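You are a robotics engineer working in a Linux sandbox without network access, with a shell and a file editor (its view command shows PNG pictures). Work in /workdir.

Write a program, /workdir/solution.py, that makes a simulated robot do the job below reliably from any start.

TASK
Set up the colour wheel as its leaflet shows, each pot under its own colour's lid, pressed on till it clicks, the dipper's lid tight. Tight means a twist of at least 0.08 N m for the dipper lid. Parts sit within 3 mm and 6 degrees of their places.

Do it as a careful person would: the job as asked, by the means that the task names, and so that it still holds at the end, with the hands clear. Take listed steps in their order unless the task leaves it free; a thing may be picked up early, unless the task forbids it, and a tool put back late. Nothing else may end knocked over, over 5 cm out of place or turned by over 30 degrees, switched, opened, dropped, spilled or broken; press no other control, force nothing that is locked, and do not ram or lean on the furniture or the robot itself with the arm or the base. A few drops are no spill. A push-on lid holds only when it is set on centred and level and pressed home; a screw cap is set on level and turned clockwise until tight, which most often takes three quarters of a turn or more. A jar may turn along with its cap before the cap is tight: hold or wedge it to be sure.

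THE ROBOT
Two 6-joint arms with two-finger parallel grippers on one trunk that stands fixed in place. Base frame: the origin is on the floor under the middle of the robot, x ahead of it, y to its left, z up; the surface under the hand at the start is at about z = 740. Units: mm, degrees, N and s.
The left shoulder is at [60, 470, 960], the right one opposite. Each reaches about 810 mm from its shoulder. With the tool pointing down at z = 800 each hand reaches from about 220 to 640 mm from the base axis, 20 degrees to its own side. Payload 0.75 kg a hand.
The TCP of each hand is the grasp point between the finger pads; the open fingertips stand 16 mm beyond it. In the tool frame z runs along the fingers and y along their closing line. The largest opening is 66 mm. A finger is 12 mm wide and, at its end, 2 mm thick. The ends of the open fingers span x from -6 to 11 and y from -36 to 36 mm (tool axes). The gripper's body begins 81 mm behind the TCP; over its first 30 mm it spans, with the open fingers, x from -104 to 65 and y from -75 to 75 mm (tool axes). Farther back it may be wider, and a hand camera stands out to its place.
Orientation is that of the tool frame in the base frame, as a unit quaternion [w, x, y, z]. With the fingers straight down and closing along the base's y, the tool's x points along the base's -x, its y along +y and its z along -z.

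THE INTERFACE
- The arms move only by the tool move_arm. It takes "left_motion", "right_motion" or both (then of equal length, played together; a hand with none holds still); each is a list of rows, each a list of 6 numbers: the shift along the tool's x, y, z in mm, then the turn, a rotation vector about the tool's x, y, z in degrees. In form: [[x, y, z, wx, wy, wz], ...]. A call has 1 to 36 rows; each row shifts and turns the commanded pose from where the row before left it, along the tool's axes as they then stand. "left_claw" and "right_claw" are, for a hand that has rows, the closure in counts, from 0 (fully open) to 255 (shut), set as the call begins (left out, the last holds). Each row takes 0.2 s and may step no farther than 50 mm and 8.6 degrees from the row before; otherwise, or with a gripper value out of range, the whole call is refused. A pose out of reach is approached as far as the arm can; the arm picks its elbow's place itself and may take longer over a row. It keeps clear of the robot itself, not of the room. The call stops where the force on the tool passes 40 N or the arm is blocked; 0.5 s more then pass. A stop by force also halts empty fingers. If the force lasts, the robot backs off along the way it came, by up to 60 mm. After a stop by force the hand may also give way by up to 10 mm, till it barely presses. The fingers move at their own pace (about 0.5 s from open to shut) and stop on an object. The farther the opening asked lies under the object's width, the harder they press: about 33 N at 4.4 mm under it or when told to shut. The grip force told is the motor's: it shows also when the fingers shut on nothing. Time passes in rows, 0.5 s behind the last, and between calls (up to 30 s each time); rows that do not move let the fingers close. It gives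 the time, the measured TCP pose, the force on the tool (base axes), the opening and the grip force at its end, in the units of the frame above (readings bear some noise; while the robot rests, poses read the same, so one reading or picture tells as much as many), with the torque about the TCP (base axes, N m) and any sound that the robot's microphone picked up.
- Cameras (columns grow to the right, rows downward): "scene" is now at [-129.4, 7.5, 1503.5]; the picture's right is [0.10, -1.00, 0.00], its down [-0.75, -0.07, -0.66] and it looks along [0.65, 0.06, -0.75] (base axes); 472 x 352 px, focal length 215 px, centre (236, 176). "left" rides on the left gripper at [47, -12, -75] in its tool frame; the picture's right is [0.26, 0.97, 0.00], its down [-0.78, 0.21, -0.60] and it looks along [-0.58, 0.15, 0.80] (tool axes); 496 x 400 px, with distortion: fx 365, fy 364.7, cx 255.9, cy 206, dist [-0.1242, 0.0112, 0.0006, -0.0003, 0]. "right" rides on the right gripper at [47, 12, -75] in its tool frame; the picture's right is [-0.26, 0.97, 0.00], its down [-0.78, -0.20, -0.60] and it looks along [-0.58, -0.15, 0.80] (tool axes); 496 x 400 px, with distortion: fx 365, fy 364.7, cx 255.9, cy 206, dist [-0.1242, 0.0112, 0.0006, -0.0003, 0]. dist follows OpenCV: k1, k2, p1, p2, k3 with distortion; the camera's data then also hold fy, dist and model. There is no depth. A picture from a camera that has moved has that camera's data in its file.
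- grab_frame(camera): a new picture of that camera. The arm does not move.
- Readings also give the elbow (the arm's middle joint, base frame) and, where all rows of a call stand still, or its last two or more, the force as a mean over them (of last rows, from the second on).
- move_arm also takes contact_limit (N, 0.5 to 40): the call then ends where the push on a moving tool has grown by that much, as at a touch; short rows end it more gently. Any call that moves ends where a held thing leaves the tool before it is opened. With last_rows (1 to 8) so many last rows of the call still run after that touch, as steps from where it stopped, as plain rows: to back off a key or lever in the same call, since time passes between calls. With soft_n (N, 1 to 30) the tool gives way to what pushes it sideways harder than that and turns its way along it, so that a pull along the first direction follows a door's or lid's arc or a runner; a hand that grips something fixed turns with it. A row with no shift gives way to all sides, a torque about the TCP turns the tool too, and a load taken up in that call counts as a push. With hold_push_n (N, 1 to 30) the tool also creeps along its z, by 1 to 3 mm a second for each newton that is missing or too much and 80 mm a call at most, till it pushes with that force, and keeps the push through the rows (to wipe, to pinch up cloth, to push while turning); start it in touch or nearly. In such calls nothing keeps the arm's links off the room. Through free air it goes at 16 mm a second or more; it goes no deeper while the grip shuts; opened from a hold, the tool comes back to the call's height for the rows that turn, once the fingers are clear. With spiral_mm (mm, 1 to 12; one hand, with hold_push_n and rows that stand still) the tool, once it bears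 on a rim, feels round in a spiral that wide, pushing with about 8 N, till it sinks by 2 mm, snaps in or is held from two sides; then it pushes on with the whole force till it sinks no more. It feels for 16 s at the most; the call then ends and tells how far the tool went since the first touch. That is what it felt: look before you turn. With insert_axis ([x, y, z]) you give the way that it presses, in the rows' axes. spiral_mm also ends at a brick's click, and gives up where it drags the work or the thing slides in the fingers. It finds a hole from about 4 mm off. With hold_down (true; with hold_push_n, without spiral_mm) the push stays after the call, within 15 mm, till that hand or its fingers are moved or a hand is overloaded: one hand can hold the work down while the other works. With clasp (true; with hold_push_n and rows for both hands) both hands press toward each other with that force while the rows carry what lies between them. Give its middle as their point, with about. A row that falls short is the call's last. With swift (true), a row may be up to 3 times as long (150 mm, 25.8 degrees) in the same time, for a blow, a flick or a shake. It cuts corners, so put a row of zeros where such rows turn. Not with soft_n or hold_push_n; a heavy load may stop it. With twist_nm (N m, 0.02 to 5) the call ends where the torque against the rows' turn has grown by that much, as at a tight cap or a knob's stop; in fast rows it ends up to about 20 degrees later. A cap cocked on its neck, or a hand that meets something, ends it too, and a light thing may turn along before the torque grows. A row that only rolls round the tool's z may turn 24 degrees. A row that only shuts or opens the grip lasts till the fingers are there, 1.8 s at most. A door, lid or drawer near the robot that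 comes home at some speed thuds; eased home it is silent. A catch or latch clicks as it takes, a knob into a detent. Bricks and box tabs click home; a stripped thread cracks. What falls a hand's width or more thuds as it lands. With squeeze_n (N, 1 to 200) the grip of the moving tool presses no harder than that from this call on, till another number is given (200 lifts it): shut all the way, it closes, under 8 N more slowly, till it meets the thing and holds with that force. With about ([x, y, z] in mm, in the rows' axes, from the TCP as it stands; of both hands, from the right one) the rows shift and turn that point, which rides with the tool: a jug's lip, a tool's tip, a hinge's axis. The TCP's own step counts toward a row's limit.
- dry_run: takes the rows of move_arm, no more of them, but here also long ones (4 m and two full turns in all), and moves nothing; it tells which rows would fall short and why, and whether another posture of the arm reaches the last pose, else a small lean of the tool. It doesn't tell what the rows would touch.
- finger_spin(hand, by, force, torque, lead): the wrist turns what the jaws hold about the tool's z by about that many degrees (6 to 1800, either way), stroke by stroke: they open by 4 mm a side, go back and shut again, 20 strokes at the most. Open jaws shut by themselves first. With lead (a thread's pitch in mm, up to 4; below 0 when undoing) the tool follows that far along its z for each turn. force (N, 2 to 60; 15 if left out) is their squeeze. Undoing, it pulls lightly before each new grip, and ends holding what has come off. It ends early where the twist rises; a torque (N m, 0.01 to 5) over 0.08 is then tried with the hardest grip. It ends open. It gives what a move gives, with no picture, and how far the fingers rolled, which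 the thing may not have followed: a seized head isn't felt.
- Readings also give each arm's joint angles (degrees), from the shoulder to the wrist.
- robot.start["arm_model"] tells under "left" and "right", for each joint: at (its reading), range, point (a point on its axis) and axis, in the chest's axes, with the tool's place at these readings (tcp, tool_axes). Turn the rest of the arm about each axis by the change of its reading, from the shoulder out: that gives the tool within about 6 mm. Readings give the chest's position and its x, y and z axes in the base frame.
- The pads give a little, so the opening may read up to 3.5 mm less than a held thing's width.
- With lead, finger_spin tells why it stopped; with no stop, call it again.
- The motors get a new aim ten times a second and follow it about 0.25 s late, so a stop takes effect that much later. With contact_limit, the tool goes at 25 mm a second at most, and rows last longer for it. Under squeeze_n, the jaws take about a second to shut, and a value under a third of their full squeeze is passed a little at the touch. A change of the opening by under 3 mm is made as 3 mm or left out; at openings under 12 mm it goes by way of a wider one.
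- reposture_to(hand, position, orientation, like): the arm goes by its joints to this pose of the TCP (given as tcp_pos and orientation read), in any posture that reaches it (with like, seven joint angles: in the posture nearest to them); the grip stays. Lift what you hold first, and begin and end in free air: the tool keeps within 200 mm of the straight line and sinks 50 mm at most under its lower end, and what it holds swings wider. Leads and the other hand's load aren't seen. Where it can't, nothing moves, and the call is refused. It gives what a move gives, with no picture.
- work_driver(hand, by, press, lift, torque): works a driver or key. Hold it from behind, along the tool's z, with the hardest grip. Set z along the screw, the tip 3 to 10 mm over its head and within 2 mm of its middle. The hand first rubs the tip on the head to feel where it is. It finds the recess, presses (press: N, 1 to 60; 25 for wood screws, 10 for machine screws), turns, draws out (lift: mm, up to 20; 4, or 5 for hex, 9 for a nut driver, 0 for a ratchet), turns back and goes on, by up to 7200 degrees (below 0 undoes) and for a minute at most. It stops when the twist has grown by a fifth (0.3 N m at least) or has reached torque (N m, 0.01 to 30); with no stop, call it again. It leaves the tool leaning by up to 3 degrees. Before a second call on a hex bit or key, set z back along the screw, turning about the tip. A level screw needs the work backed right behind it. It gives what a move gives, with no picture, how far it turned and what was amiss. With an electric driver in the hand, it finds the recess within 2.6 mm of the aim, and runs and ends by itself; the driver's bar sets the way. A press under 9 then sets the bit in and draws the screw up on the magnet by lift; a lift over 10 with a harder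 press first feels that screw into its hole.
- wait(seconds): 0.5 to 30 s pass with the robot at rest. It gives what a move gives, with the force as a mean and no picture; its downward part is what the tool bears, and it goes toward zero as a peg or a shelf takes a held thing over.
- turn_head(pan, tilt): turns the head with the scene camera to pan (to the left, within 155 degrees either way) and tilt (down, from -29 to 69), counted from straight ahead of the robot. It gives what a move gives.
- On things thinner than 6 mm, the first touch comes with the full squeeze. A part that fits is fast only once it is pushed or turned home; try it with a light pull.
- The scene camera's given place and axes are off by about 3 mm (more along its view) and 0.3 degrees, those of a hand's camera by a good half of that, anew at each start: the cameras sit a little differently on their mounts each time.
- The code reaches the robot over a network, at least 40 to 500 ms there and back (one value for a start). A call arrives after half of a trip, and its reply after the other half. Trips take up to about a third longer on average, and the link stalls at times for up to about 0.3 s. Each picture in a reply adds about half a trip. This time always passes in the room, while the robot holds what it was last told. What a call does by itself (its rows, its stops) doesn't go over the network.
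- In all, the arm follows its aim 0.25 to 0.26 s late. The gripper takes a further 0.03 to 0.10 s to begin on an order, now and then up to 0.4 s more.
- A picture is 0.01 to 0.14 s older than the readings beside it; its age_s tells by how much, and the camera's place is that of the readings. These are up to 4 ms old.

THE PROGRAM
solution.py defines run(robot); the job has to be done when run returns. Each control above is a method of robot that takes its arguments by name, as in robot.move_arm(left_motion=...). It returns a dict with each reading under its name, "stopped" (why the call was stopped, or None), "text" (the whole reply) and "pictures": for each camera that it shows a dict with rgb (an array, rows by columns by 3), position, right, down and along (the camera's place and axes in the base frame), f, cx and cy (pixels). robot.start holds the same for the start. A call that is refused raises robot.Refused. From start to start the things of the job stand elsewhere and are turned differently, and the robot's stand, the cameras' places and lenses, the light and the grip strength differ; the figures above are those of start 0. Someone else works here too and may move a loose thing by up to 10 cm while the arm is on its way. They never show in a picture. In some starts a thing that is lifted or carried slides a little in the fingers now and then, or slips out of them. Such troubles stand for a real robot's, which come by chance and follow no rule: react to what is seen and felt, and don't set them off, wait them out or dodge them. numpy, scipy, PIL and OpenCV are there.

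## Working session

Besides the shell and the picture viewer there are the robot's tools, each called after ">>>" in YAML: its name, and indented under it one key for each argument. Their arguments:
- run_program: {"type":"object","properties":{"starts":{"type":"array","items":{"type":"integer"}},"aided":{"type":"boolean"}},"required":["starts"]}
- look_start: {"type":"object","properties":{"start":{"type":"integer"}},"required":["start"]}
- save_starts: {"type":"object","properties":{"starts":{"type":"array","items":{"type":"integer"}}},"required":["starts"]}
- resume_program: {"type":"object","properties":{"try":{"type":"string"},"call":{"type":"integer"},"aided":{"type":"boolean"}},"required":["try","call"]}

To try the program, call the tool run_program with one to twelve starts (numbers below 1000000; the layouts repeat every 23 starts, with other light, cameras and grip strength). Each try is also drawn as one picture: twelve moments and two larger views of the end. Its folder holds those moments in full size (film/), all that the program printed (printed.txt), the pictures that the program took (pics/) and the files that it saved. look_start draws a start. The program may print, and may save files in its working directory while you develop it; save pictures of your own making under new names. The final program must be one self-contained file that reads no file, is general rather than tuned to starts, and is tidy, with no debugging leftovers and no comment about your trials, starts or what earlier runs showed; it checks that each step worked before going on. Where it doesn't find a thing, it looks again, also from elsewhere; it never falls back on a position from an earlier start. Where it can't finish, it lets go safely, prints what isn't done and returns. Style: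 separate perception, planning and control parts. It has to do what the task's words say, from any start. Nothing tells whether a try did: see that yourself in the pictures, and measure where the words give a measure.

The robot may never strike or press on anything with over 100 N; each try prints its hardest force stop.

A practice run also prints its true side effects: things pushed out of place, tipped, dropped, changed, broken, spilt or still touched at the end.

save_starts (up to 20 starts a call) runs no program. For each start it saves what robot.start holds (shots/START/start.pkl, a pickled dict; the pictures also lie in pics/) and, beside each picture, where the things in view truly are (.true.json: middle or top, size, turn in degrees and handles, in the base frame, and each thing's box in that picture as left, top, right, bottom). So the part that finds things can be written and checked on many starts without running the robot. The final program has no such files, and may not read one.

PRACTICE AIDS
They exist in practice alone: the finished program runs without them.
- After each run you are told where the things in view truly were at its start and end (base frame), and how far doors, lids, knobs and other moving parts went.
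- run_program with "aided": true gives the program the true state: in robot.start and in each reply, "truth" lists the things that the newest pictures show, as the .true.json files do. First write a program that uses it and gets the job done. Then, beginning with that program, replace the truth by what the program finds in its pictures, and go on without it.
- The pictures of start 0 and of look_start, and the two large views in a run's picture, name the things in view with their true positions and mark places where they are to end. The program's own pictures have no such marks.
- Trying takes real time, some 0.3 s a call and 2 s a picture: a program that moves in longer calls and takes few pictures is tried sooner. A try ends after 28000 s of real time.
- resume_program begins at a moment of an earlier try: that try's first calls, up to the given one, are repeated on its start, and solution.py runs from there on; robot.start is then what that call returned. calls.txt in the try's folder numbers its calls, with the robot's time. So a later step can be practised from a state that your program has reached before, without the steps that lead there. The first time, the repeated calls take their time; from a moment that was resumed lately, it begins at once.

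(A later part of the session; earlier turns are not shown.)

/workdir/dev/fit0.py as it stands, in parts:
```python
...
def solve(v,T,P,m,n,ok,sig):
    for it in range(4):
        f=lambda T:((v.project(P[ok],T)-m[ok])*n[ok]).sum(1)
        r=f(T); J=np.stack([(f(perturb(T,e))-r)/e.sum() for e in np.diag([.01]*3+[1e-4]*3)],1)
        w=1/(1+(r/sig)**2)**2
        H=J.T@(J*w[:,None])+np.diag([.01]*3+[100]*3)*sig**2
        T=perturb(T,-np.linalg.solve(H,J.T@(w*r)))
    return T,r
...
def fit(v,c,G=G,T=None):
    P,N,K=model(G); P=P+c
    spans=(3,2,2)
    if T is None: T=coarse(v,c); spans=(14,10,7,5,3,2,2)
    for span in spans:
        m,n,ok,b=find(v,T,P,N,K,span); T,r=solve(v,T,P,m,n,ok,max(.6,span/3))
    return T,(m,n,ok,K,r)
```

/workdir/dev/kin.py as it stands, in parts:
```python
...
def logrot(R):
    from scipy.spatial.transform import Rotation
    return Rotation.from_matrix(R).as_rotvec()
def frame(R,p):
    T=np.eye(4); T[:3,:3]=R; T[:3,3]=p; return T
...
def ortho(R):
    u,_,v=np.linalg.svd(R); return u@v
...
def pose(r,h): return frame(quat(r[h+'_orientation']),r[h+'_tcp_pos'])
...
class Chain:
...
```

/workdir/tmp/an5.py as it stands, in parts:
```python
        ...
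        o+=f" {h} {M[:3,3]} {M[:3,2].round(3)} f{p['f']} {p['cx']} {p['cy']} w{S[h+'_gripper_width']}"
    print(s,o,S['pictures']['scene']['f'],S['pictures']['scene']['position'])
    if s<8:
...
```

View /workdir/tmp/a.png

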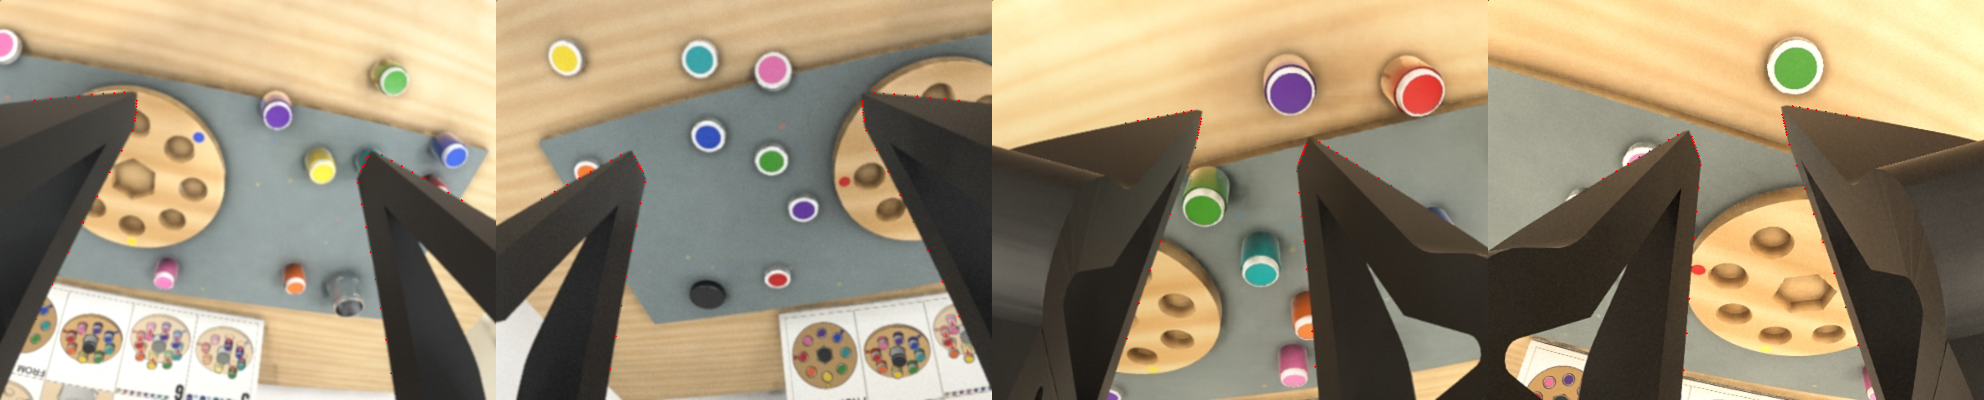

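```bash
cd /workdir; cat > tmp/an8.py <<'E'
import sys; sys.path.insert(0,'dev'); sys.path.insert(0,'tmp')
from fit0 import *
np.set_printoptions(precision=2,suppress=True,linewidth=200)
R0={'left':ortho(np.array([[.256,-.776,-.577],[.967,.206,.153],[0,-.596,.803]])),'right':ortho(np.array([[-.256,-.776,-.577],[.967,-.206,-.153],[0,-.596,.803]]))}
P0={'left':np.array([47.15,-12.5,-74.8]),'right':np.array([47.15,12.5,-76.1])}
OFF={(1, 'left'): [ 0.07,-0.28,-0.81],(1, 'right'): [-1.14,-0.12,1.69],(3, 'left'): [-0.01,-0.4,-1.01],(3, 'right'): [-2.92,-0.25,3.13],(10, 'left'): [ 2.83,-0.83,-1.29],(10, 'right'): [-1.04,0.26,1.44]}
for run,s in(('005_start1',1),('006_start3',3),('006_start10',10)):
  L=pickle.load(open(f'runs/{run}/fit.pkl','rb'))
  c=np.array([t['centre'] for t in L['start']['truth'] if 'disc' in t['name']][0])+[0,0,9.]
  for h in('left','right'):
    ch=Chain(L['start'],h); E=[e for e in L['log'] if e['h']==h and e['good']>200 and e['tag']=='view']
    M=np.mean([inv(pose(e['r'],h))@e['Tr'] for e in E],0); Mn=frame(ortho(M[:3,:3]),M[:3,3]); Mt=frame(Mn[:3,:3],P0[h]+OFF[s,h])
    A={};y=[]
    for e in E:
        q=np.radians(np.array(e['r'][h+'_joint angles'])[ch.idx]); T,J,P,Ax=ch.fk(q,True)
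        w=P[4]; com=[(P[1]+P[2])/2,(P[2]+w)/2,w+(T[:3,3]-w)*.5-T[:3,0]*20]; ms=[.8,.9,1.]
        tau=np.array([sum(m*9.8e-3*np.cross(x-P[j],[0,0,-1])@Ax[j] for k,(m,x) in enumerate(zip(ms,com)) if k>=[0,0,1,2,2,2][j]) for j in range(6)])
        a=e['Tr']@inv(Mn); b=e['Tc']@inv(Mt); W=np.array([1,1,1,3*57.3,3*57.3,3*57.3])
        y.append(np.r_[(b-a)[:3,3],logrot(b[:3,:3]@a[:3,:3].T)]*W)
        Jd=J*W[:,None]/57.3; R=T[:3,:3]; cam=e['Tr'][:3,3]
        tr=lambda v:np.r_[v,0,0,0]
        cols=dict(off=Jd,mrot=np.stack([np.r_[np.cross(R[:,k],T[:3,3]-cam),R[:,k]]*W/57.3 for k in range(3)],1),mpos=np.stack([tr(R[:,k]) for k in range(3)],1),
          scale=tr(-(cam-c)/100)[:,None],base=np.eye(6)[:,:3],sag=Jd*tau,lin=Jd*(q-ch.at),sgn=Jd*np.tanh(tau/.05),
          dir=Jd*np.clip(np.degrees(e['q']-q+np.radians([0,.55,-.1,.1,.15,0]))/[.3,.7,.3,.3,.3,.3],-1,1),
          link=np.stack([tr((P[2]-P[1])/306),tr((w-P[2])/300),tr(R[:,2])],1))
        for k,v in cols.items(): A.setdefault(k,[]).append(v)
    y=np.ravel(y); A={k:np.vstack(v) for k,v in A.items()}
    sig=dict(off=3,mrot=.2,mpos=.3,scale=.5,base=3,sag=.3,lin=1,sgn=.5,dir=.2,link=1.5)
    print(s,h,len(E))
    for terms in (['off','mrot','mpos','scale'],)+tuple(['off','mrot','mpos','scale',t] for t in('base','sag','lin','sgn','dir','link')):
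        X=np.hstack([A[t]*sig[t] for t in terms]); S=X@X.T+.3**2*np.eye(len(y)); al=np.linalg.solve(S,y); x=X.T@al*np.concatenate([[sig[t]]*A[t].shape[1] for t in terms])
        print('   ',terms[-1].ljust(6),'nll %6.1f'%(.5*y@al+.5*np.linalg.slogdet(S/.09)[1]),'rms %.2f'%(al*.09).std(),x[:6],x[12].round(2),x[13:] if len(x)>13 else x[6:12])
E
python3 tmp/an8.py
```

```text
1 left 33
    scale  nll  129.5 rms 0.27 [-0.45 -0.14 -0.11  1.04  0.67 -4.28] 0.39 [ 0.12 -0.15 -0.17  0.96  0.28  0.17]
    base   nll  112.3 rms 0.24 [-0.26 -0.12 -0.36  1.05  0.8  -3.98] 0.19 [ 0.94  2.1  -2.02]
    sag    nll  133.3 rms 0.27 [-0.45  0.02 -0.14  1.03  0.72 -4.26] 0.34 [ 0.   -0.01 -0.    0.22  0.03  0.  ]
    lin    nll  137.2 rms 0.26 [-0.44  0.05 -0.07  1.04  0.49 -4.2 ] 0.17 [ 0.12 -0.32 -0.26  0.02 -0.17  0.07]
    sgn    nll  132.4 rms 0.27 [-0.45 -0.13 -0.1   1.04  0.66 -4.27] 0.4 [ 0.   -0.   -0.    0.02  0.03 -0.05]
    dir    nll  140.4 rms 0.26 [-0.44 -0.1  -0.13  1.03  0.66 -4.28] 0.32 [-0.01 -0.02 -0.02 -0.01 -0.02  0.02]
    link   nll  121.6 rms 0.26 [-0.45  0.04 -0.34  1.04  0.67 -4.24] 0.08 [-1.1  -0.04 -0.26]
1 right 36
    scale  nll  141.5 rms 0.28 [-0.22  0.44 -0.53 -0.    1.   -0.99] 0.16 [-0.02 -0.17  0.17  0.52 -0.33 -0.45]
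    base   nll  122.9 rms 0.24 [ 0.09  0.21 -0.34  0.01  1.06 -0.54] 0.06 [ 3.37 -1.62 -1.48]
    sag    nll  138.1 rms 0.27 [-0.22  0.68 -0.6  -0.01  0.94 -0.98] 0.09 [ 0.   -0.02  0.    0.07  0.34  0.  ]
    lin    nll  141.5 rms 0.26 [-0.09  0.12 -0.42 -0.02  1.09 -0.9 ] 0.75 [ 0.51  0.23  0.19  0.05 -0.11  0.09]
    sgn    nll  144.1 rms 0.28 [-0.22  0.43 -0.52 -0.    0.99 -0.99] 0.17 [ 0.    0.01 -0.01  0.03  0.05  0.06]
    dir    nll  150.1 rms 0.27 [-0.22  0.46 -0.56 -0.01  1.03 -1.  ] 0.18 [ 0.   -0.    0.01 -0.01  0.06  0.01]
    link   nll  138.9 rms 0.27 [-0.22  0.32 -0.35 -0.    0.99 -1.02] 0.3 [ 0.52  0.38 -0.35]
3 left 14
    scale  nll  113.9 rms 0.35 [-0.71  0.01 -0.19  2.07  0.23 -2.04] 0.06 [-0.05 -0.33 -0.    1.74 -0.44  0.2 ]
    base   nll   96.1 rms 0.32 [-0.73  0.1  -0.7   2.08  0.48 -2.02] 0.09 [-1.6   1.41 -1.94]
    sag    nll  112.8 rms 0.34 [-0.71  0.23 -1.29  2.09  0.41 -2.03] -0.02 [ 0.   -0.02  0.26  0.39 -0.38  0.01]
    lin    nll  109.8 rms 0.33 [-0.73  0.27 -0.17  2.1   0.14 -2.14] -0.42 [-0.21 -0.52 -0.4  -0.67  0.09 -0.14]
    sgn    nll  113.8 rms 0.35 [-0.71 -0.   -0.17  2.07  0.49 -2.02] 0.12 [ 0.   -0.   -0.    0.1  -0.11  0.36]
    dir    nll  125.1 rms 0.35 [-0.71  0.05 -0.22  2.09  0.25 -2.05] 0.01 [ 0.01 -0.02 -0.02 -0.   -0.   -0.03]
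    link   nll   94.4 rms 0.32 [-0.71  0.23 -0.58  2.09  0.26 -1.99] -0.19 [-1.84 -0.4  -0.29]
3 right 14
    scale  nll  103.7 rms 0.35 [ 1.12 -0.22  0.23 -2.5  -0.57 -1.21] 0.51 [-0.1  -0.21  0.03  1.23  0.22  0.26]
    base   nll   89.3 rms 0.31 [ 0.9  -0.1  -0.28 -2.52 -0.3  -1.41] 0.35 [-2.71  0.32 -2.32]
    sag    nll  105.3 rms 0.34 [ 1.11  0.11 -0.17 -2.5  -0.47 -1.2 ] 0.41 [ 0.   -0.03  0.08  0.31 -0.04  0.  ]
    lin    nll  107.1 rms 0.33 [ 1.12  0.25  0.09 -2.51 -0.73 -1.2 ] -0.14 [-0.25 -0.62 -0.42 -0.39 -0.18 -0.03]
    sgn    nll  103.8 rms 0.35 [ 1.12 -0.22  0.23 -2.51 -0.34 -1.19] 0.55 [ 0.   -0.01  0.01  0.1  -0.11  0.1 ]
    dir    nll  111.7 rms 0.33 [ 1.12 -0.2   0.23 -2.46 -0.61 -1.2 ] 0.41 [-0.01 -0.02 -0.05 -0.08 -0.06  0.02]
    link   nll   90.6 rms 0.32 [ 1.1  -0.01 -0.12 -2.49 -0.53 -1.13] 0.1 [-1.87 -0.14 -0.2 ]
10 left 14
    scale  nll  121.0 rms 0.37 [-0.19 -0.18  0.5   0.86 -1.23  5.29] -0.19 [ 0.01 -0.32  0.21  1.48 -1.06  0.24]
    base   nll   91.3 rms 0.30 [-0.35 -0.1  -0.22  0.87 -0.8   5.03] 0.14 [-3.34  0.83 -2.72]
    sag    nll  125.2 rms 0.36 [-0.19 -0.18  0.86  0.85 -1.15  5.3 ] -0.13 [ 0.    0.   -0.09  0.28  0.04 -0.  ]
    lin    nll  114.4 rms 0.34 [-0.2   0.23  0.42  0.92 -1.56  5.26] -0.8 [-0.49 -0.65 -0.64 -0.3  -0.12 -0.  ]
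    sgn    nll  123.6 rms 0.37 [-0.19 -0.17  0.49  0.86 -1.11  5.29] -0.18 [ 0.   -0.    0.01  0.01 -0.1  -0.07]
    dir    nll  124.6 rms 0.35 [-0.18 -0.13  0.49  0.92 -1.28  5.25] -0.38 [-0.01 -0.05 -0.05 -0.03 -0.1   0.01]
    link   nll   96.3 rms 0.31 [-0.17  0.1  -0.03  0.9  -1.18  5.29] -0.22 [-1.88 -0.83 -0.58]
10 right 14
    scale  nll  157.2 rms 0.48 [-1.22  0.25 -0.69  2.29  2.09 -1.12] 0.39 [-0.16 -0.24  0.34  0.63 -0.8   0.59]
    base   nll  109.6 rms 0.36 [-0.73 -0.14 -0.52  2.35  2.38 -0.33] 0.15 [ 4.93 -3.02 -3.67]
    sag    nll  135.4 rms 0.42 [-1.24  1.14 -1.51  2.32  2.17 -1.13] 0.12 [ 0.   -0.08  0.17 -0.02 -0.12  0.01]
    lin    nll  143.5 rms 0.42 [-1.2   0.47 -0.78  2.32  2.17 -1.15] 0.35 [ 0.18 -0.37 -0.01  0.34 -0.02 -0.02]
    sgn    nll  159.3 rms 0.48 [-1.22  0.25 -0.67  2.29  1.92 -1.13] 0.38 [ 0.    0.01 -0.02 -0.02  0.15  0.27]
    dir    nll  162.6 rms 0.47 [-1.22  0.28 -0.68  2.24  2.07 -1.12] 0.31 [ 0.01 -0.05 -0.02 -0.07 -0.04  0.01]
    link   nll  144.4 rms 0.45 [-1.22  0.09 -0.63  2.31  2.25 -1.15] 0.33 [-0.61  1.29  0.92]
```

```bash
cd /workdir; mkdir -p src; cat > src/a_head.py <<'E'
"""Sets up the colour wheel: dipper, dipper lid, eight paint pots and their lids.

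Perception finds the wheel and the parts with the cameras and calibrates both arms on the
wheel.  Planning chooses arms, grasps and resting places.  Control moves the soft arms by
their joints.  The job at the end strings these together and checks every step.

Lengths are in mm and angles in radians, unless a name or a comment says degrees.
Poses are 4x4 matrices in the base frame.
"""
import numpy as np
import cv2
from scipy.ndimage import gaussian_filter1d
from scipy.optimize import least_squares, linear_sum_assignment
from scipy.spatial.transform import Rotation

# ======================================================================================
# The set, its leaflet and the robot's hand
# ======================================================================================

# The leaflet's view from above: colours clockwise from the well with the yellow dot.
COLOURS = ("yellow", "orange", "red", "pink", "purple", "blue", "teal", "green")
DOTTED = ("yellow", "red", "blue")
POT_ORDER = ("pink", "red", "orange", "yellow", "green", "teal", "blue", "purple")
LID_ORDER = ("green", "teal", "blue", "purple", "pink", "red", "orange", "yellow")

TABLE_Z = 740.0
MAT_Z = 752.0
WHEEL_Z = 769.0
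WHEEL_RADIUS = 102.2
WELL_RING = 68.0
WELL_RADIUS = 16.5
SOCKET_APOTHEM = 24.7
DOT_RING = 93.5
DOT_RADIUS = 6.0

HANDS = ("left", "right")
FULL_OPENING = 66.0
# Outline of a finger as (x, distance out from its pad, z) in the tool frame.
FINGER_TIP = np.array([[-1.7, 0.07, 16.55], [8.2, 0.07, 16.55]])
FINGER_BACK = np.array([[-2.22, 0.07, 15.0], [-20.23, 5.1, -35.0]])
FINGER_FRONT = np.array([[8.22, 3.03, 15.0], [13.3, 13.72, -10.0]])


# ======================================================================================
# Geometry
# ======================================================================================

UP = np.array([0.0, 0.0, 1.0])
rad = np.radians


def unit(v):
    return v / (np.linalg.norm(v, axis=-1, keepdims=True) + 1e-12)


def wrap(angle, period=2 * np.pi):
    return (angle + period / 2) % period - period / 2


def turn(vector):
    """Rotation matrix of a rotation vector."""
    return cv2.Rodrigues(np.asarray(vector, float).reshape(3))[0]


def turn_of(matrix):
    """Rotation vector of a rotation matrix."""
    return Rotation.from_matrix(matrix).as_rotvec()


def turn_y(angle):
    c, s = np.cos(angle), np.sin(angle)
    return np.array([[c, 0.0, s], [0.0, 1.0, 0.0], [-s, 0.0, c]])


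def turn_z(angle):
    c, s = np.cos(angle), np.sin(angle)
    return np.array([[c, -s, 0.0], [s, c, 0.0], [0.0, 0.0, 1.0]])


def turn_onto(a, b):
    """The least rotation that takes direction a to direction b."""
    return turn(unit(np.cross(a, b)) * angle_between(a, b))


def angle_between(a, b):
    return np.arctan2(np.linalg.norm(np.cross(a, b)), np.dot(a, b))


def nearest_rotation(matrix):
    u, _, vt = np.linalg.svd(matrix)
    return u @ vt


def heading(v):
    return np.arctan2(v[1], v[0])


def direction(angle):
    """Level unit vector(s) with that heading."""
    return np.stack([np.cos(angle), np.sin(angle), np.zeros_like(angle, float)], -1)


def frame(rotation, position):
    pose = np.eye(4)
    pose[:3, :3] = rotation
    pose[:3, 3] = position
    return pose


def inverse(pose):
    return frame(pose[:3, :3].T, -pose[:3, :3].T @ pose[:3, 3])


def apply(pose, points):
    return np.asarray(points, float) @ pose[:3, :3].T + pose[:3, 3]


def shifted(pose, shift):
    return frame(pose[:3, :3], pose[:3, 3] + shift)


def nudged(pose, step):
    """The pose shifted by step[:3] and turned about its origin by step[3:] (base axes)."""
    return frame(turn(step[3:]) @ pose[:3, :3], pose[:3, 3] + step[:3])


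def step_between(a, b):
    """The step that nudges pose a to pose b."""
    return np.r_[b[:3, 3] - a[:3, 3], turn_of(b[:3, :3] @ a[:3, :3].T)]


def attitude(yaw, pitch):
    """Tool rotation with the fingers leaning from straight down towards the heading yaw."""
    return turn_z(yaw) @ turn_y(np.pi - pitch)


def ring(radius, count, z=0.0):
    """Points on a circle round the z axis, and their outward directions."""
    outward = direction((np.arange(count) + 0.5) * 2 * np.pi / count)
    return radius * outward + z * UP, outward


class Chain:
    """Kinematics of an arm.  Its angles are: heading, lean of the upper arm, bend of the
    elbow, roll of the forearm, bend of the wrist and roll of the tool."""

    def __init__(self, shoulder, lengths, zeros=np.zeros(6)):
        self.shoulder = np.asarray(shoulder, float)
        self.lengths = np.asarray(lengths, float)
        self.zeros = zeros

    def links(self, angles):
        """The joints' axes, a point on each of them, and the tool's pose."""
        q = angles + self.zeros
        base = turn_z(q[0])
        forearm = base @ turn_y(q[1] + q[2])
        rolled = forearm @ turn_z(q[3])
        tool = rolled @ turn_y(q[4]) @ turn_z(q[5])
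        elbow = self.shoulder + self.lengths[0] * (base @ turn_y(q[1]))[:, 2]
        wrist = elbow + self.lengths[1] * forearm[:, 2]
        axes = np.array([UP, base[:, 1], base[:, 1], forearm[:, 2], rolled[:, 1], tool[:, 2]])
        points = np.array([self.shoulder, self.shoulder, elbow, wrist, wrist, wrist])
        return axes, points, frame(tool, wrist + self.lengths[2] * tool[:, 2])

    def pose(self, angles):
        return self.links(angles)[2]

    def jacobian(self, angles):
        axes, points, tool = self.links(angles)
        return np.vstack([np.cross(axes, tool[:3, 3] - points).T, axes.T])

    def solve(self, pose):
        """Angles for a pose, elbow up; the elbow comes out straight where it is too far."""
        upper, fore, hand = self.lengths
        reach = pose[:3, 3] - hand * pose[:3, 2] - self.shoulder
        azimuth = heading(reach)
        cosine = (reach @ reach - upper ** 2 - fore ** 2) / (2 * upper * fore)
        bend = np.arccos(min(1.0, max(-1.0, cosine)))
        lean = (np.arctan2(np.hypot(reach[0], reach[1]), reach[2])
                - np.arctan2(fore * np.sin(bend), upper + fore * np.cos(bend)))
        rest = (turn_z(azimuth) @ turn_y(lean + bend)).T @ pose[:3, :3]
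        wrist = (np.arctan2(rest[1, 2], rest[0, 2]), np.arccos(min(1.0, rest[2, 2])),
                 np.arctan2(rest[2, 1], -rest[2, 0]))
        return np.array([azimuth, lean, bend, *wrist]) - self.zeros

    def corrected(self, errors):
        """This chain with errors in its zeros (6), its shoulder's place (3) and lengths (3)."""
        return Chain(self.shoulder + errors[6:9], self.lengths + errors[9:12], errors[:6])
E
cat > src/b_view.py <<'E'


# ======================================================================================
# Perception: pictures and edges
# ======================================================================================

def finger_line(line, side, opening, along):
    """Tool-frame points at the fractions `along` of a line on one finger."""
    points = line[0] + np.asarray(along)[:, None] * (line[1] - line[0])
    return (points + [0.0, opening / 2, 0.0]) * [1.0, side, 1.0]


def camera_pose(picture):
    axes = np.array([picture["right"], picture["down"], picture["along"]], float).T
    return frame(nearest_rotation(axes), picture["position"])


class View:
    """A picture together with the pose of its camera."""

    def __init__(self, picture, pose):
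        self.image = np.asarray(picture["rgb"], np.float32)
        self.focal = np.array([picture["f"], picture.get("fy", picture["f"])], float)
        self.centre = np.array([picture["cx"], picture["cy"]], float) - 0.5
        self.distortion = np.array(picture.get("dist", np.zeros(5)), float)
        self.pose = pose
        self.open = np.ones(self.image.shape[:2], np.float32)

    @property
    def eye(self):
        return self.pose[:3, 3]

    def project(self, points):
        local = (points - self.eye) @ self.pose[:3, :3]
        depth = np.maximum(local[..., 2], 1e-3)
        x, y = local[..., 0] / depth, local[..., 1] / depth
        k1, k2, p1, p2, k3 = self.distortion
        r2 = np.minimum(x * x + y * y, 2.5)
        gain = 1 + r2 * (k1 + r2 * (k2 + r2 * k3))
        bent = np.stack([x * gain + 2 * p1 * x * y + p2 * (r2 + 2 * x * x),
                         y * gain + 2 * p2 * x * y + p1 * (r2 + 2 * y * y)], -1)
        return np.clip(bent * self.focal + self.centre, -1e4, 1e4)

    def rays(self, pixels):
        """Unit directions, in base axes, of the lines of sight through the pixels."""
        pixels = np.asarray(pixels, float)
        matrix = np.diag([*self.focal, 1.0])
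        matrix[:2, 2] = self.centre
        flat = cv2.undistortPointsIter(pixels.reshape(-1, 1, 2), matrix, self.distortion,
                                       None, None, (3, 30, 1e-9)).reshape(pixels.shape)
        return unit(np.concatenate([flat, np.ones_like(flat[..., :1])], -1)) @ self.pose[:3, :3].T

    def on_level(self, pixels, z):
        rays = self.rays(pixels)
        return self.eye + rays * (z - self.eye[2]) / np.minimum(rays[..., 2:], -1e-3)

    def sample(self, pixels, layer=None):
        """Values of the picture, or of a layer of its size, at a list or grid of pixels."""
        grid = np.asarray(pixels, np.float32)
        if grid.ndim == 2:
            return self.sample(grid[None], layer)[0]
        return cv2.remap(self.image if layer is None else layer, grid[..., 0], grid[..., 1],
                         cv2.INTER_LINEAR, borderMode=cv2.BORDER_CONSTANT)

    def shows(self, points):
        return self.sample(self.project(points), self.open) > 0.99

    def hide(self, points, margin=2):
        """Marks the convex outline of the points as covered."""
        hull = cv2.convexHull(np.round(self.project(points)).astype(np.int32))
        cv2.fillConvexPoly(self.open, hull, 0.0)
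        cv2.polylines(self.open, [hull], True, 0.0, 2 * margin + 1)

    def hide_fingers(self, tool, opening):
        for side in (-1, 1):
            outline = np.vstack([finger_line(FINGER_FRONT, side, opening, np.linspace(2.8, 0, 12)),
                                 finger_line(FINGER_TIP, side, opening, [1.0, 0.0]),
                                 finger_line(FINGER_BACK, side, opening, np.linspace(0, 1.6, 12))])
            pixels = self.project(apply(tool, outline))
            corner = [pixels[0, 0] + side * 500, pixels[-1, 1] + 500]
            polygon = np.round(np.vstack([pixels, corner])).astype(np.int32)
            cv2.fillPoly(self.open, [polygon], 0.0)
            cv2.polylines(self.open, [polygon], True, 0.0, 5)


DARKER, BRIGHTER, WHITER, ANY = range(4)


class Outline:
    """Edges expected on a body, in its own frame: points, the edges' directions there, the
    way across them, and how the picture changes when going that way."""

    def __init__(self):
        self.points, self.along, self.across = np.zeros((3, 0, 3))
        self.change = np.zeros(0, int)

    def add(self, points, along, across, change):
        self.points = np.vstack([self.points, points])
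        self.along = np.vstack([self.along, np.broadcast_to(along, points.shape)])
        self.across = np.vstack([self.across, np.broadcast_to(across, points.shape)])
        self.change = np.r_[self.change, np.full(len(points), change)]
        return self

    def add_circle(self, centre, radius, count, change, keep=None):
        points, outward = ring(radius, count)
        if keep is not None:
            points, outward = points[keep(outward)], outward[keep(outward)]
        return self.add(points + centre, np.cross(UP, outward), outward, change)


def find_edges(view, pose, outline, span):
    """Looks up to `span` pixels across each point of a posed outline for its edge.
    Gives the edges' pixels, their normals, which were in view and which were found."""
    points = apply(pose, outline.points)
    pixels = view.project(points)
    along = view.project(points + 0.05 * unit(outline.along) @ pose[:3, :3].T) - pixels
    across = view.project(points + 0.05 * outline.across @ pose[:3, :3].T) - pixels
    normals = unit(along[:, ::-1] * [1, -1])
    normals *= np.where((normals * across).sum(1) < 0, -1, 1)[:, None]
    offsets = np.arange(-span - 3, span + 3.1, 0.5)
    probes = pixels[:, None] + offsets[None, :, None] * normals[:, None]
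    clear = view.sample(probes, view.open) > 0.99
    slope = 2 * gaussian_filter1d(view.sample(probes), 2, axis=1, order=1)
    inside = view.sample(pixels - 3 * normals)
    lacking = inside.max(1, keepdims=True) - inside + 1.0
    whitening = (slope * (lacking / lacking.sum(1, keepdims=True))[:, None]).sum(2)
    choices = [-slope.mean(2), slope.mean(2), whitening, np.sqrt((slope ** 2).mean(2))]
    strength = np.choose(outline.change[:, None], choices)
    before, middle, after = strength[:, 5:-7], strength[:, 6:-6], strength[:, 7:-5]
    peak = (middle >= before) & (middle > after) & (middle > 2.0) & clear[:, 3:-9] & clear[:, 9:-3]
    enough = np.maximum(8.0, 0.5 * np.where(peak, middle, 0).max(1, keepdims=True))
    score = np.where(peak, np.minimum(middle, enough) * np.exp(-(offsets[6:-6] / span) ** 2), 0)
    best = score.argmax(1)
    a, b, c = (s[np.arange(len(best)), best] for s in (before, middle, after))
    distance = offsets[best + 6] + 0.25 * np.clip((a - c) / np.minimum(a - 2 * b + c, -1e-6), -2, 2)
    in_view = clear[:, len(offsets) // 2]
    return pixels + distance[:, None] * normals, normals, in_view, in_view & (score.max(1) > 0)


class Fit:
    """A fitted pose, with how many outline points were in view and how many lay on edges."""

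    def __init__(self, pose, in_view, matched):
        self.pose, self.in_view, self.matched = pose, in_view, matched

    @property
    def share(self):
        return self.matched / max(self.in_view, 1)


def fit_outline(views, pose, outline, spans, doubt, prior=None):
    """Fits a body's pose to the edges in one or more views, searching ever closer.
    `doubt` is the spread of the prior pose: shifts and turns along the base axes.
    `outline` may be a function of the view and the pose, for edges that depend on them."""
    prior = pose if prior is None else prior
    stiffness = np.diag(1 / np.square(doubt))
    in_view, errors = 0, np.zeros(0)
    for span in spans:
        sightings, in_view = [], 0
        for view in views:
            shape = outline(view, pose) if callable(outline) else outline
            pixels, normals, visible, found = find_edges(view, pose, shape, span)
            sightings.append((view, shape.points[found], pixels[found], normals[found]))
            in_view += visible.sum()

        def misfit(trial):
            return np.concatenate([((view.project(apply(trial, points)) - pixels) * normals).sum(1)
                                   for view, points, pixels, normals in sightings])

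        scale = max(0.6, span / 3)
        for _ in range(3):
            errors = misfit(pose)
            slopes = np.stack([(misfit(nudged(pose, step)) - errors) / step.sum()
                               for step in np.diag([0.01] * 3 + [1e-4] * 3)], 1)
            weights = 1 / (1 + (errors / scale) ** 2) ** 2 / (2 * scale) ** 2
            pull = slopes.T @ (weights * errors) + stiffness @ step_between(prior, pose)
            pose = nudged(pose, -np.linalg.solve(slopes.T @ (slopes * weights[:, None]) + stiffness, pull))
        errors = misfit(pose)
    return Fit(pose, in_view, int((np.abs(errors) < 0.8).sum()))


def doubt_of(level, height, tilt, spin):
    """Spread of a pose: mm sideways and in height, degrees of tilt and of spin."""
    return np.array([level, level, height, rad(tilt), rad(tilt), rad(spin)])


def locate_camera(pictures, mount):
    """The camera's pose on the hand, from the fingers' outline in its (picture, opening)s."""
    views = {View(picture, mount): opening for picture, opening in pictures}

    def fingers(view, _):
        outline = Outline()
        for side in (-1, 1):
            for line, ends, across in ((FINGER_TIP, (0.2, 0.8), (0, -side, 1)),
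                                       (FINGER_BACK, (0, 1), (-1, -side, 0)),
                                       (FINGER_FRONT, (0, 1), (1, 0, 1))):
                points = finger_line(line, side, views[view], np.linspace(*ends, 8))
                outline.add(points, points[1] - points[0], across, BRIGHTER)
        return outline

    fit = fit_outline(list(views), np.eye(4), fingers, (16, 10, 6, 3, 2), doubt_of(3, 3, 0.01, 0.01))
    return inverse(fit.pose) @ mount


# ======================================================================================
# Perception: the wheel
# ======================================================================================

def well_direction(colour):
    """Direction of a colour's well in the wheel's frame, whose x points at the yellow dot."""
    return direction(-COLOURS.index(colour) * np.pi / 4)


def wheel_outline(empty_wells=COLOURS, empty_socket=True, dots=True):
    outline = Outline().add_circle(0.0, WHEEL_RADIUS, 160, DARKER)
    for colour in empty_wells:
        outline.add_circle(WELL_RING * well_direction(colour), WELL_RADIUS, 36, BRIGHTER)
    for colour in DOTTED if dots else ():
        outline.add_circle(DOT_RING * well_direction(colour), DOT_RADIUS, 20, ANY)
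    for normal in direction(np.pi / 6 + np.arange(6 if empty_socket else 0) * np.pi / 3):
        along = np.cross(UP, normal)
        outline.add(SOCKET_APOTHEM * normal + np.linspace(-11, 11, 10)[:, None] * along,
                    along, normal, BRIGHTER)
    return outline


def level_grid(centre, half, pitch):
    """A square grid of points on the level of the centre, rows along x and columns along y."""
    steps = np.arange(-half, half + pitch / 2, pitch)
    x, y = np.meshgrid(steps, steps, indexing="ij")
    return np.stack([x, y, np.zeros_like(x)], -1) + centre


def search_wheel(view, centre, reach):
    """Finds the ring of dark wells within `reach` of a place.  Gives the wheel's pose, its
    turn known to an eighth, and the wells' contrast."""
    pitch = 1.5
    border = int(WHEEL_RADIUS / pitch)
    grid = level_grid(np.r_[centre[:2], WHEEL_Z], (int(reach / pitch) + border) * pitch, pitch)
    pixels = view.project(grid)
    colours = view.sample(pixels)
    seen = (view.sample(pixels, view.open) > 0.99).astype(np.float32)
    wooden = colours[..., 0] > 1.2 * colours[..., 2]
    light = np.log(colours.mean(2) + 10)
    radius = np.linalg.norm(level_grid(np.zeros(3), 15 * pitch, pitch), axis=2)

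    def mean_over(zone):
        kernel = (zone / zone.sum()).astype(np.float32)
        cover = cv2.filter2D(seen, -1, kernel)
        return cv2.filter2D(light * seen, -1, kernel) / (cover + 1e-3), cv2.filter2D(seen * wooden, -1, kernel)

    (inner, inner_cover), (outer, outer_cover) = mean_over(radius < 14), mean_over(abs(radius - 20) < 2.5)
    well = np.clip(outer - inner, -0.1, 0.25) * (inner_cover * outer_cover) ** 2
    size = len(well) - 2 * border
    best = (-np.inf, None)
    for spin in rad(np.arange(-21, 24, 3)):
        corners = border + np.round(WELL_RING / pitch * direction(spin + np.arange(8) * np.pi / 4)).astype(int)
        total = sum(well[i:i + size, j:j + size] for i, j, _ in corners) / 8
        i, j = np.unravel_index(total.argmax(), total.shape)
        if total[i, j] > best[0]:
            best = (total[i, j], frame(turn_z(spin), grid[i + border, j + border]))
    return best[1], best[0]


def orient_wheel(views, pose):
    """Turns a wheel pose by eighths so that its x points at the yellow dot."""
    spots = np.vstack([np.zeros((1, 3)), ring(2.5, 6)[0]])
    tints = np.zeros((8, 3))
    for view in views:
        for index, colour in enumerate(COLOURS):
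            dot = apply(pose, DOT_RING * well_direction(colour) + spots)
            wood = apply(pose, DOT_RING * turn_z(0.2) @ well_direction(colour) + spots)
            if view.shows(np.vstack([dot, wood])).all():
                dot, wood = (np.log(view.sample(view.project(p)).mean(0) + 10) for p in (dot, wood))
                tints[index] += dot - wood
    tints -= tints.mean(1, keepdims=True)
    expected = {"yellow": (0.3, 0.5, -0.8), "red": (0.8, -0.6, -0.2), "blue": (-0.6, -0.2, 0.8)}
    scores = [sum(tints[(COLOURS.index(colour) + k) % 8] @ expected[colour] for colour in DOTTED)
              for k in range(8)]
    return pose @ frame(turn_z(-np.argmax(scores) * np.pi / 4), 0.0)


def fit_arm(chain, mount, sightings, wheel, wheel_doubt):
    """Fits an arm's errors to sightings of the wheel: (joint angles, wheel pose as seen from
    the camera).  Gives the true chain, the true camera mount and the wheel's pose."""
    spread = np.r_[rad([1.0, 0.6, 0.6, 2.0, 2.0, 4.0]), [2.5] * 3, 1.2, 1.2, 0.4,
                   [0.3] * 3, rad([0.2] * 3), wheel_doubt]

    def unpack(scaled):
        errors = scaled * spread
        return chain.corrected(errors[:12]), nudged(mount, errors[12:18]), nudged(wheel, errors[18:])

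    def misfit(scaled):
        true_chain, true_mount, true_wheel = unpack(scaled)
        parts = [scaled]
        for angles, seen in sightings:
            spread_mm = 0.4 * max(1.0, np.linalg.norm(seen[:3, 3]) / 200)
            step = step_between(true_wheel, true_chain.pose(angles) @ true_mount @ seen)
            parts.append(step / spread_mm * np.r_[1, 1, 1, 150, 150, 150])
        return np.concatenate(parts)

    return unpack(least_squares(misfit, np.zeros(len(spread)), loss="soft_l1", f_scale=2.5, diff_step=None).x)
E
cat > src/e_arm.py <<'E'


# ======================================================================================
# Control: one arm
# ======================================================================================

def read_pose(reply, hand):
    w, x, y, z = reply[hand + "_orientation"]
    return frame(Rotation.from_quat([x, y, z, w]).as_matrix(), reply[hand + "_tcp_pos"])


def claw_for(opening):
    return int(np.clip(round(np.interp(opening, (0, 14, 56.2, FULL_OPENING), (255, 200, 40, 0))), 0, 255))


class Arm:
    """Moves an arm to true poses.  Its joints stick and lag, so the aim of each is led past
    its goal by an amount that is learnt on the way."""

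    def __init__(self, robot, hand):
        self.robot, self.hand = robot, hand
        self.side = 1 if hand == "left" else -1
        self._read_model(robot.start)
        self.chain = self.read_chain
        picture = robot.start["pictures"][hand]
        self.mount = inverse(read_pose(robot.start, hand)) @ camera_pose(picture)
        self._take(robot.start)
        self.aim = self.angles.copy()
        self.lead_middle = rad([0.0, -0.5, 0.2, 0.0, -0.1, 0.0])
        self.lead_half = rad([0.3, 0.7, 0.45, 0.15, 0.25, 0.3])
        self.sounds = []

    def _read_model(self, start):
        model = start["arm_model"][self.hand]
        chest = frame(np.array(start.get("chest axes", np.eye(3)), float).T, start.get("chest position", (0, 0, 960)))
        self.joints = [j for j, (low, high) in enumerate(model["range"]) if high > low]
        points = apply(chest, model["point"])[self.joints]
        tool = chest @ frame(nearest_rotation(np.array(model["tool_axes"]).T), model["tcp"])
        corners = np.array([points[1], points[2], points[4], tool[:3, 3]])
        self.read_chain = Chain(points[1], np.linalg.norm(np.diff(corners, axis=0), axis=1))
        angles = self.read_chain.solve(tool)
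        axes = np.array(model["axis"])[self.joints] @ chest[:3, :3].T
        self.senses = np.sign((self.read_chain.links(angles)[0] * axes).sum(1))
        self.origins = angles - self.senses * rad(model["at"])[self.joints]
        self.limits = np.sort(self.origins[:, None] + self.senses[:, None] * rad(model["range"])[self.joints], 1)

    def _take(self, reply):
        """Takes over a reply's readings; the tool's pose refines the coarse joint angles."""
        self.reply = reply
        self.opening = reply[self.hand + "_gripper_width"]
        angles = self.origins + self.senses * rad(reply[self.hand + "_joint angles"])[self.joints]
        weights = np.r_[[1 / 0.12] * 3, [1 / rad(0.05)] * 3]
        slopes = self.read_chain.jacobian(angles) * weights[:, None]
        error = step_between(self.read_chain.pose(angles), read_pose(reply, self.hand)) * weights
        self.angles = angles + np.linalg.solve(slopes.T @ slopes + np.eye(6) / rad(0.04) ** 2, slopes.T @ error)

    @property
    def pose(self):
        return self.chain.pose(self.angles)

    def reaches(self, pose, bend=rad(16)):
        """Whether the arm reaches a pose with room to spare in all its joints."""
        angles = self.chain.solve(pose)
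        return bool(angles[2] > bend and angles[4] > rad(15) and abs(angles[3]) < rad(130)
                    and (angles > self.limits[:, 0] + rad(5)).all() and (angles < self.limits[:, 1] - rad(5)).all())

    def picture(self):
        return self.robot.grab_frame(camera=self.hand)["pictures"][self.hand]

    def view(self):
        """A new view from the hand's camera, with the fingers marked as covering it."""
        view = View(self.picture(), self.pose @ self.mount)
        view.hide_fingers(self.pose, self.opening)
        return view

    def send(self, aims, rest=0, opening=None, **options):
        """Plays a list of joint aims, one row each, then rests for some rows."""
        poses = [self.read_chain.pose(self.aim)]
        for aim in aims:
            goal = self.read_chain.pose(aim)
            start, step = poses[-1], step_between(poses[-1], goal)
            count = int(max(np.linalg.norm(step[:3]) / 48, np.linalg.norm(step[3:]) / rad(8.3))) + 1
            poses += [nudged(start, step * (k + 1) / count) for k in range(count)]
        poses += [poses[-1]] * rest
        if opening is not None:
            options[self.hand + "_claw"] = claw_for(opening)
        for first in range(0, len(poses) - 1, 36):
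            part = poses[first:first + 37]
            steps = [inverse(a) @ b for a, b in zip(part, part[1:])]
            rows = [np.r_[s[:3, 3], np.degrees(turn_of(s[:3, :3]))].round(4).tolist() for s in steps]
            self._take(self.robot.move_arm(**{self.hand + "_motion": rows}, **options))
            if self.reply["stopped"]:
                self.aim = self.angles + self.lead_middle
                return False
            self.aim = self.read_chain.solve(part[-1])
        return True

    def lead(self, path):
        """Joint aims that draw the sticking joints along a list of joint angles, and the way
        in which each joint goes last."""
        aims, aim, at, way = [], self.aim, self.angles, np.zeros(6)
        for angles in path:
            moves = np.abs(angles - at) > rad(0.03)
            way = np.where(moves, np.sign(angles - at), way)
            at = np.where(moves, angles, at)
            aim = np.where(moves, angles + self.lead_middle + way * self.lead_half, aim)
            aims.append(aim)
        return aims, way

    def trace(self, goals, speed, ease):
        """Joint angles, a row apart, along straight lines through the goals at `speed` mm/s."""
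        path, start = [], self.pose
        for goal in goals:
            step = step_between(start, goal)
            length = max(np.linalg.norm(step[:3]), 250 * np.linalg.norm(step[3:]))
            count = int(length / (0.2 * speed)) + 1
            shares = np.arange(1, count + 1) / count
            if ease and goal is goals[-1] and length / count > 5:
                shares = np.r_[shares[:-1], 1 - np.array([0.45, 0.15, 0.0]) / count]
            path += [self.chain.solve(nudged(start, step * share)) for share in shares]
            start = goal
        return path

    def move(self, *goals, speed=150.0, learn=True, rest=0, **options):
        """Moves through the goals in free air."""
        before = self.angles
        aims, way = self.lead(self.trace(goals, speed, ease=True))
        done = self.send(aims, rest=rest, **options)
        if done and learn:
            surplus = (self.aim - self.angles - self.lead_middle - way * self.lead_half) * np.abs(way)
            self.lead_middle = self.lead_middle + 0.45 * surplus
            self.lead_half = np.clip(self.lead_half + 0.2 * way * surplus, rad(0.05), rad(1.5))
        return done

    def settle(self, goal, point=np.zeros(3), level=0.6, height=1.5, tries=5):
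        """Homes in on a goal till a point of the tool is within the bounds.  Gives what is left."""
        for attempt in range(tries + 1):
            error = apply(self.pose, point) - apply(goal, point)
            if attempt == tries or (np.hypot(*error[:2]) < level and abs(error[2]) < height):
                return error
            self.move(goal, speed=40.0, rest=1)
E
cat > dev/rec.py <<'E'
import pickle, cv2, numpy as np, sys, time
class Rec:
    """Records every call and reply to log.pkl (stream of pickles)."""
    def __init__(s,robot):
        s._r=robot; s.start=robot.start; s.Refused=robot.Refused; s.f=open('log.pkl','wb'); s.n=0; s.truth=robot.start.get('truth')
        s.dump(dict(call='start',reply=s.pack(robot.start)))
    def pack(s,r):
        r=dict(r); r['pictures']={k:{**p,'rgb':cv2.imencode('.png',np.asarray(p['rgb']))[1]} for k,p in (r.get('pictures') or {}).items()}; return r
    def dump(s,e): pickle.dump(e,s.f); s.f.flush()
    def note(s,tag,**k): s.dump(dict(call='note',tag=tag,n=s.n,**k))
    def __getattr__(s,name):
        def f(**k):
            r=getattr(s._r,name)(**k); s.n+=1; s.truth=r.get('truth',s.truth); s.dump(dict(call=name,args=k,reply=s.pack(r),n=s.n)); return r
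        return f
def load(path):
    out=[]
    with open(path+'/log.pkl','rb') as f:
        while True:
            try: out.append(pickle.load(f))
            except EOFError: return out
def pic(e,h=None):
    P=e['reply']['pictures']; p=P[h] if h else next(iter(P.values())); return {**p,'rgb':cv2.imdecode(p['rgb'],1)}
E
cat > dev/build.sh <<'E'
#!/bin/bash
# build.sh [experiment.py]: joins the parts into dev/lib.py, and makes solution.py from it
cd /workdir; cat src/*.py > dev/lib.py
if [ -n "$1" ]; then cat dev/lib.py dev/$1 > solution.py; else cp dev/lib.py solution.py; fi
python3 -m py_compile solution.py
E
chmod +x dev/build.sh; dev/build.sh; cat > tmp/t1.py <<'E'
import sys,pickle,time; sys.path.insert(0,'dev')
from lib import *
import json
np.set_printoptions(precision=2,suppress=True,linewidth=200)
class R: pass
for s in range(23):
    r=R(); r.start=pickle.load(open(f'shots/{s}/start.pkl','rb'))
    disc=[e for e in json.load(open(f'shots/{s}/pics/000_scene.true.json'))['things'] if 'disc' in e['name']][0]['centre'] if 0 else None
    T=json.load(open(f'shots/{s}/pics/000_scene.true.json')); disc=np.array([e for v in T.values() if isinstance(v,list) for e in v if 'disc' in e['name']][0]['centre'])
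    p=r.start['pictures']['scene']; t=time.time(); W,c=search_wheel(View(p,camera_pose(p)),np.array([500,0,0.]),320)
    o=f'{s} scene {W[:2,3]-disc[:2]} {np.degrees(heading(W[:3,0])):.0f} c{c:.3f} t{time.time()-t:.2f}'
    for h in HANDS:
        a=Arm(r,h); m=locate_camera([(r.start['pictures'][h],a.opening)],a.mount)
        o+=f' {h} {m[:3,3]} {np.linalg.norm(step_between(a.pose,read_pose(r.start,h))[:3]):.2f}'
    print(o)
print(np.degrees(a.origins),a.senses,np.degrees(a.limits).T,a.read_chain.lengths)
E
python3 tmp/t1.py
```

```text
0 scene [-1.  -1.5] -3 c0.250 t0.13 left [ 46.66 -11.25 -75.73] 0.12 right [ 46.77  13.31 -77.01] 0.09
1 scene [-1. -1.] -3 c0.250 t0.10 left [ 47.27 -12.61 -75.82] 0.06 right [ 45.91  12.35 -74.49] 0.12
2 scene [-5.5 -7.5] -3 c0.250 t0.10 left [ 49.67 -12.37 -76.43] 0.12 right [ 47.43  12.06 -73.43] 0.06
3 scene [-1.  1.] -6 c0.250 t0.10 left [ 47.22 -12.78 -75.58] 0.06 right [ 44.28  12.32 -72.63] 0.06
4 scene [ 0.5 -2. ] -3 c0.250 t0.10 left [ 48.29 -13.52 -78.48] 0.06 right [ 49.07  12.15 -75.11] 0.06
5 scene [-7.  2.] -6 c0.250 t0.10 left [ 47.78 -12.02 -75.59] 0.08 right [ 48.08  13.47 -78.76] 0.10
6 scene [6.5 0.5] -3 c0.250 t0.10 left [ 48.78 -12.87 -77.06] 0.02 right [ 47.4   12.23 -76.15] 0.11
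7 scene [  1.5 -11. ] 0 c0.250 t0.10 left [ 45.19 -12.36 -73.91] 0.07 right [ 46.96  12.43 -75.77] 0.08
8 scene [-5.5 -4.5] -3 c0.250 t0.10 left [ 47.56 -11.37 -78.21] 0.05 right [ 46.9   14.43 -75.62] 0.08
9 scene [ 2.5 -3. ] 0 c0.250 t0.10 left [ 47.79 -11.86 -75.34] 0.06 right [ 48.77  14.45 -78.05] 0.14
10 scene [5.  7.5] 0 c0.242 t0.10 left [ 49.92 -13.29 -75.85] 0.05 right [ 45.96  12.64 -74.52] 0.11
11 scene [-1.  -3.5] 0 c0.249 t0.10 left [ 47.39 -12.81 -76.6 ] 0.05 right [ 49.42  11.22 -74.71] 0.03
12 scene [-1.5 -4. ] -6 c0.250 t0.11 left [ 48.32 -14.91 -74.79] 0.06 right [ 45.56  11.04 -74.34] 0.03
13 scene [0.5 1. ] 0 c0.246 t0.10 left [ 46.96 -13.28 -75.89] 0.02 right [ 45.85  13.09 -75.94] 0.14
14 scene [ 5. -3.] -3 c0.250 t0.10 left [ 48.22 -13.56 -75.34] 0.06 right [ 49.82  12.48 -75.15] 0.17
15 scene [-7.  -5.5] -3 c0.250 t0.11 left [ 45.41 -13.44 -75.3 ] 0.08 right [ 47.06  12.84 -75.66] 0.05
16 scene [-2.5 -6. ] 0 c0.250 t0.11 left [ 48.53 -11.67 -77.3 ] 0.06 right [ 46.63  12.25 -75.83] 0.08
17 scene [-14.5   2.5] -6 c0.250 t0.10 left [ 45.   -10.74 -73.12] 0.05 right [ 45.04  11.33 -74.35] 0.15
18 scene [-7.   5.5] -6 c0.250 t0.10 left [ 47.43 -13.79 -77.06] 0.13 right [ 45.06  12.31 -75.6 ] 0.11
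19 scene [-4.5 -9. ] -3 c0.250 t0.10 left [ 46.67 -11.71 -77.08] 0.13 right [ 46.59  12.66 -75.69] 0.06
20 scene [6.5 2. ] -3 c0.250 t0.11 left [ 47.74 -14.29 -73.44] 0.10 right [ 47.18  10.11 -77.8 ] 0.05
21 scene [-5.   0.5] -6 c0.250 t0.11 left [ 46.3  -11.8  -73.07] 0.08 right [ 47.53  12.42 -75.56] 0.03
22 scene [-13.   2.] -3 c0.250 t0.11 left [ 45.89 -12.1  -75.69] 0.23 right [ 48.01  12.32 -75.32] 0.17
[  0.03  11.23 -11.23  -0.03  -0.04   0.06] [1. 1. 1. 1. 1. 1.] [[-174.97  -92.77   -9.23 -175.03 -105.04 -174.94]
 [ 175.03   81.23  166.77  174.97  125.96  175.06]] [305.85 299.95 199.73]
```

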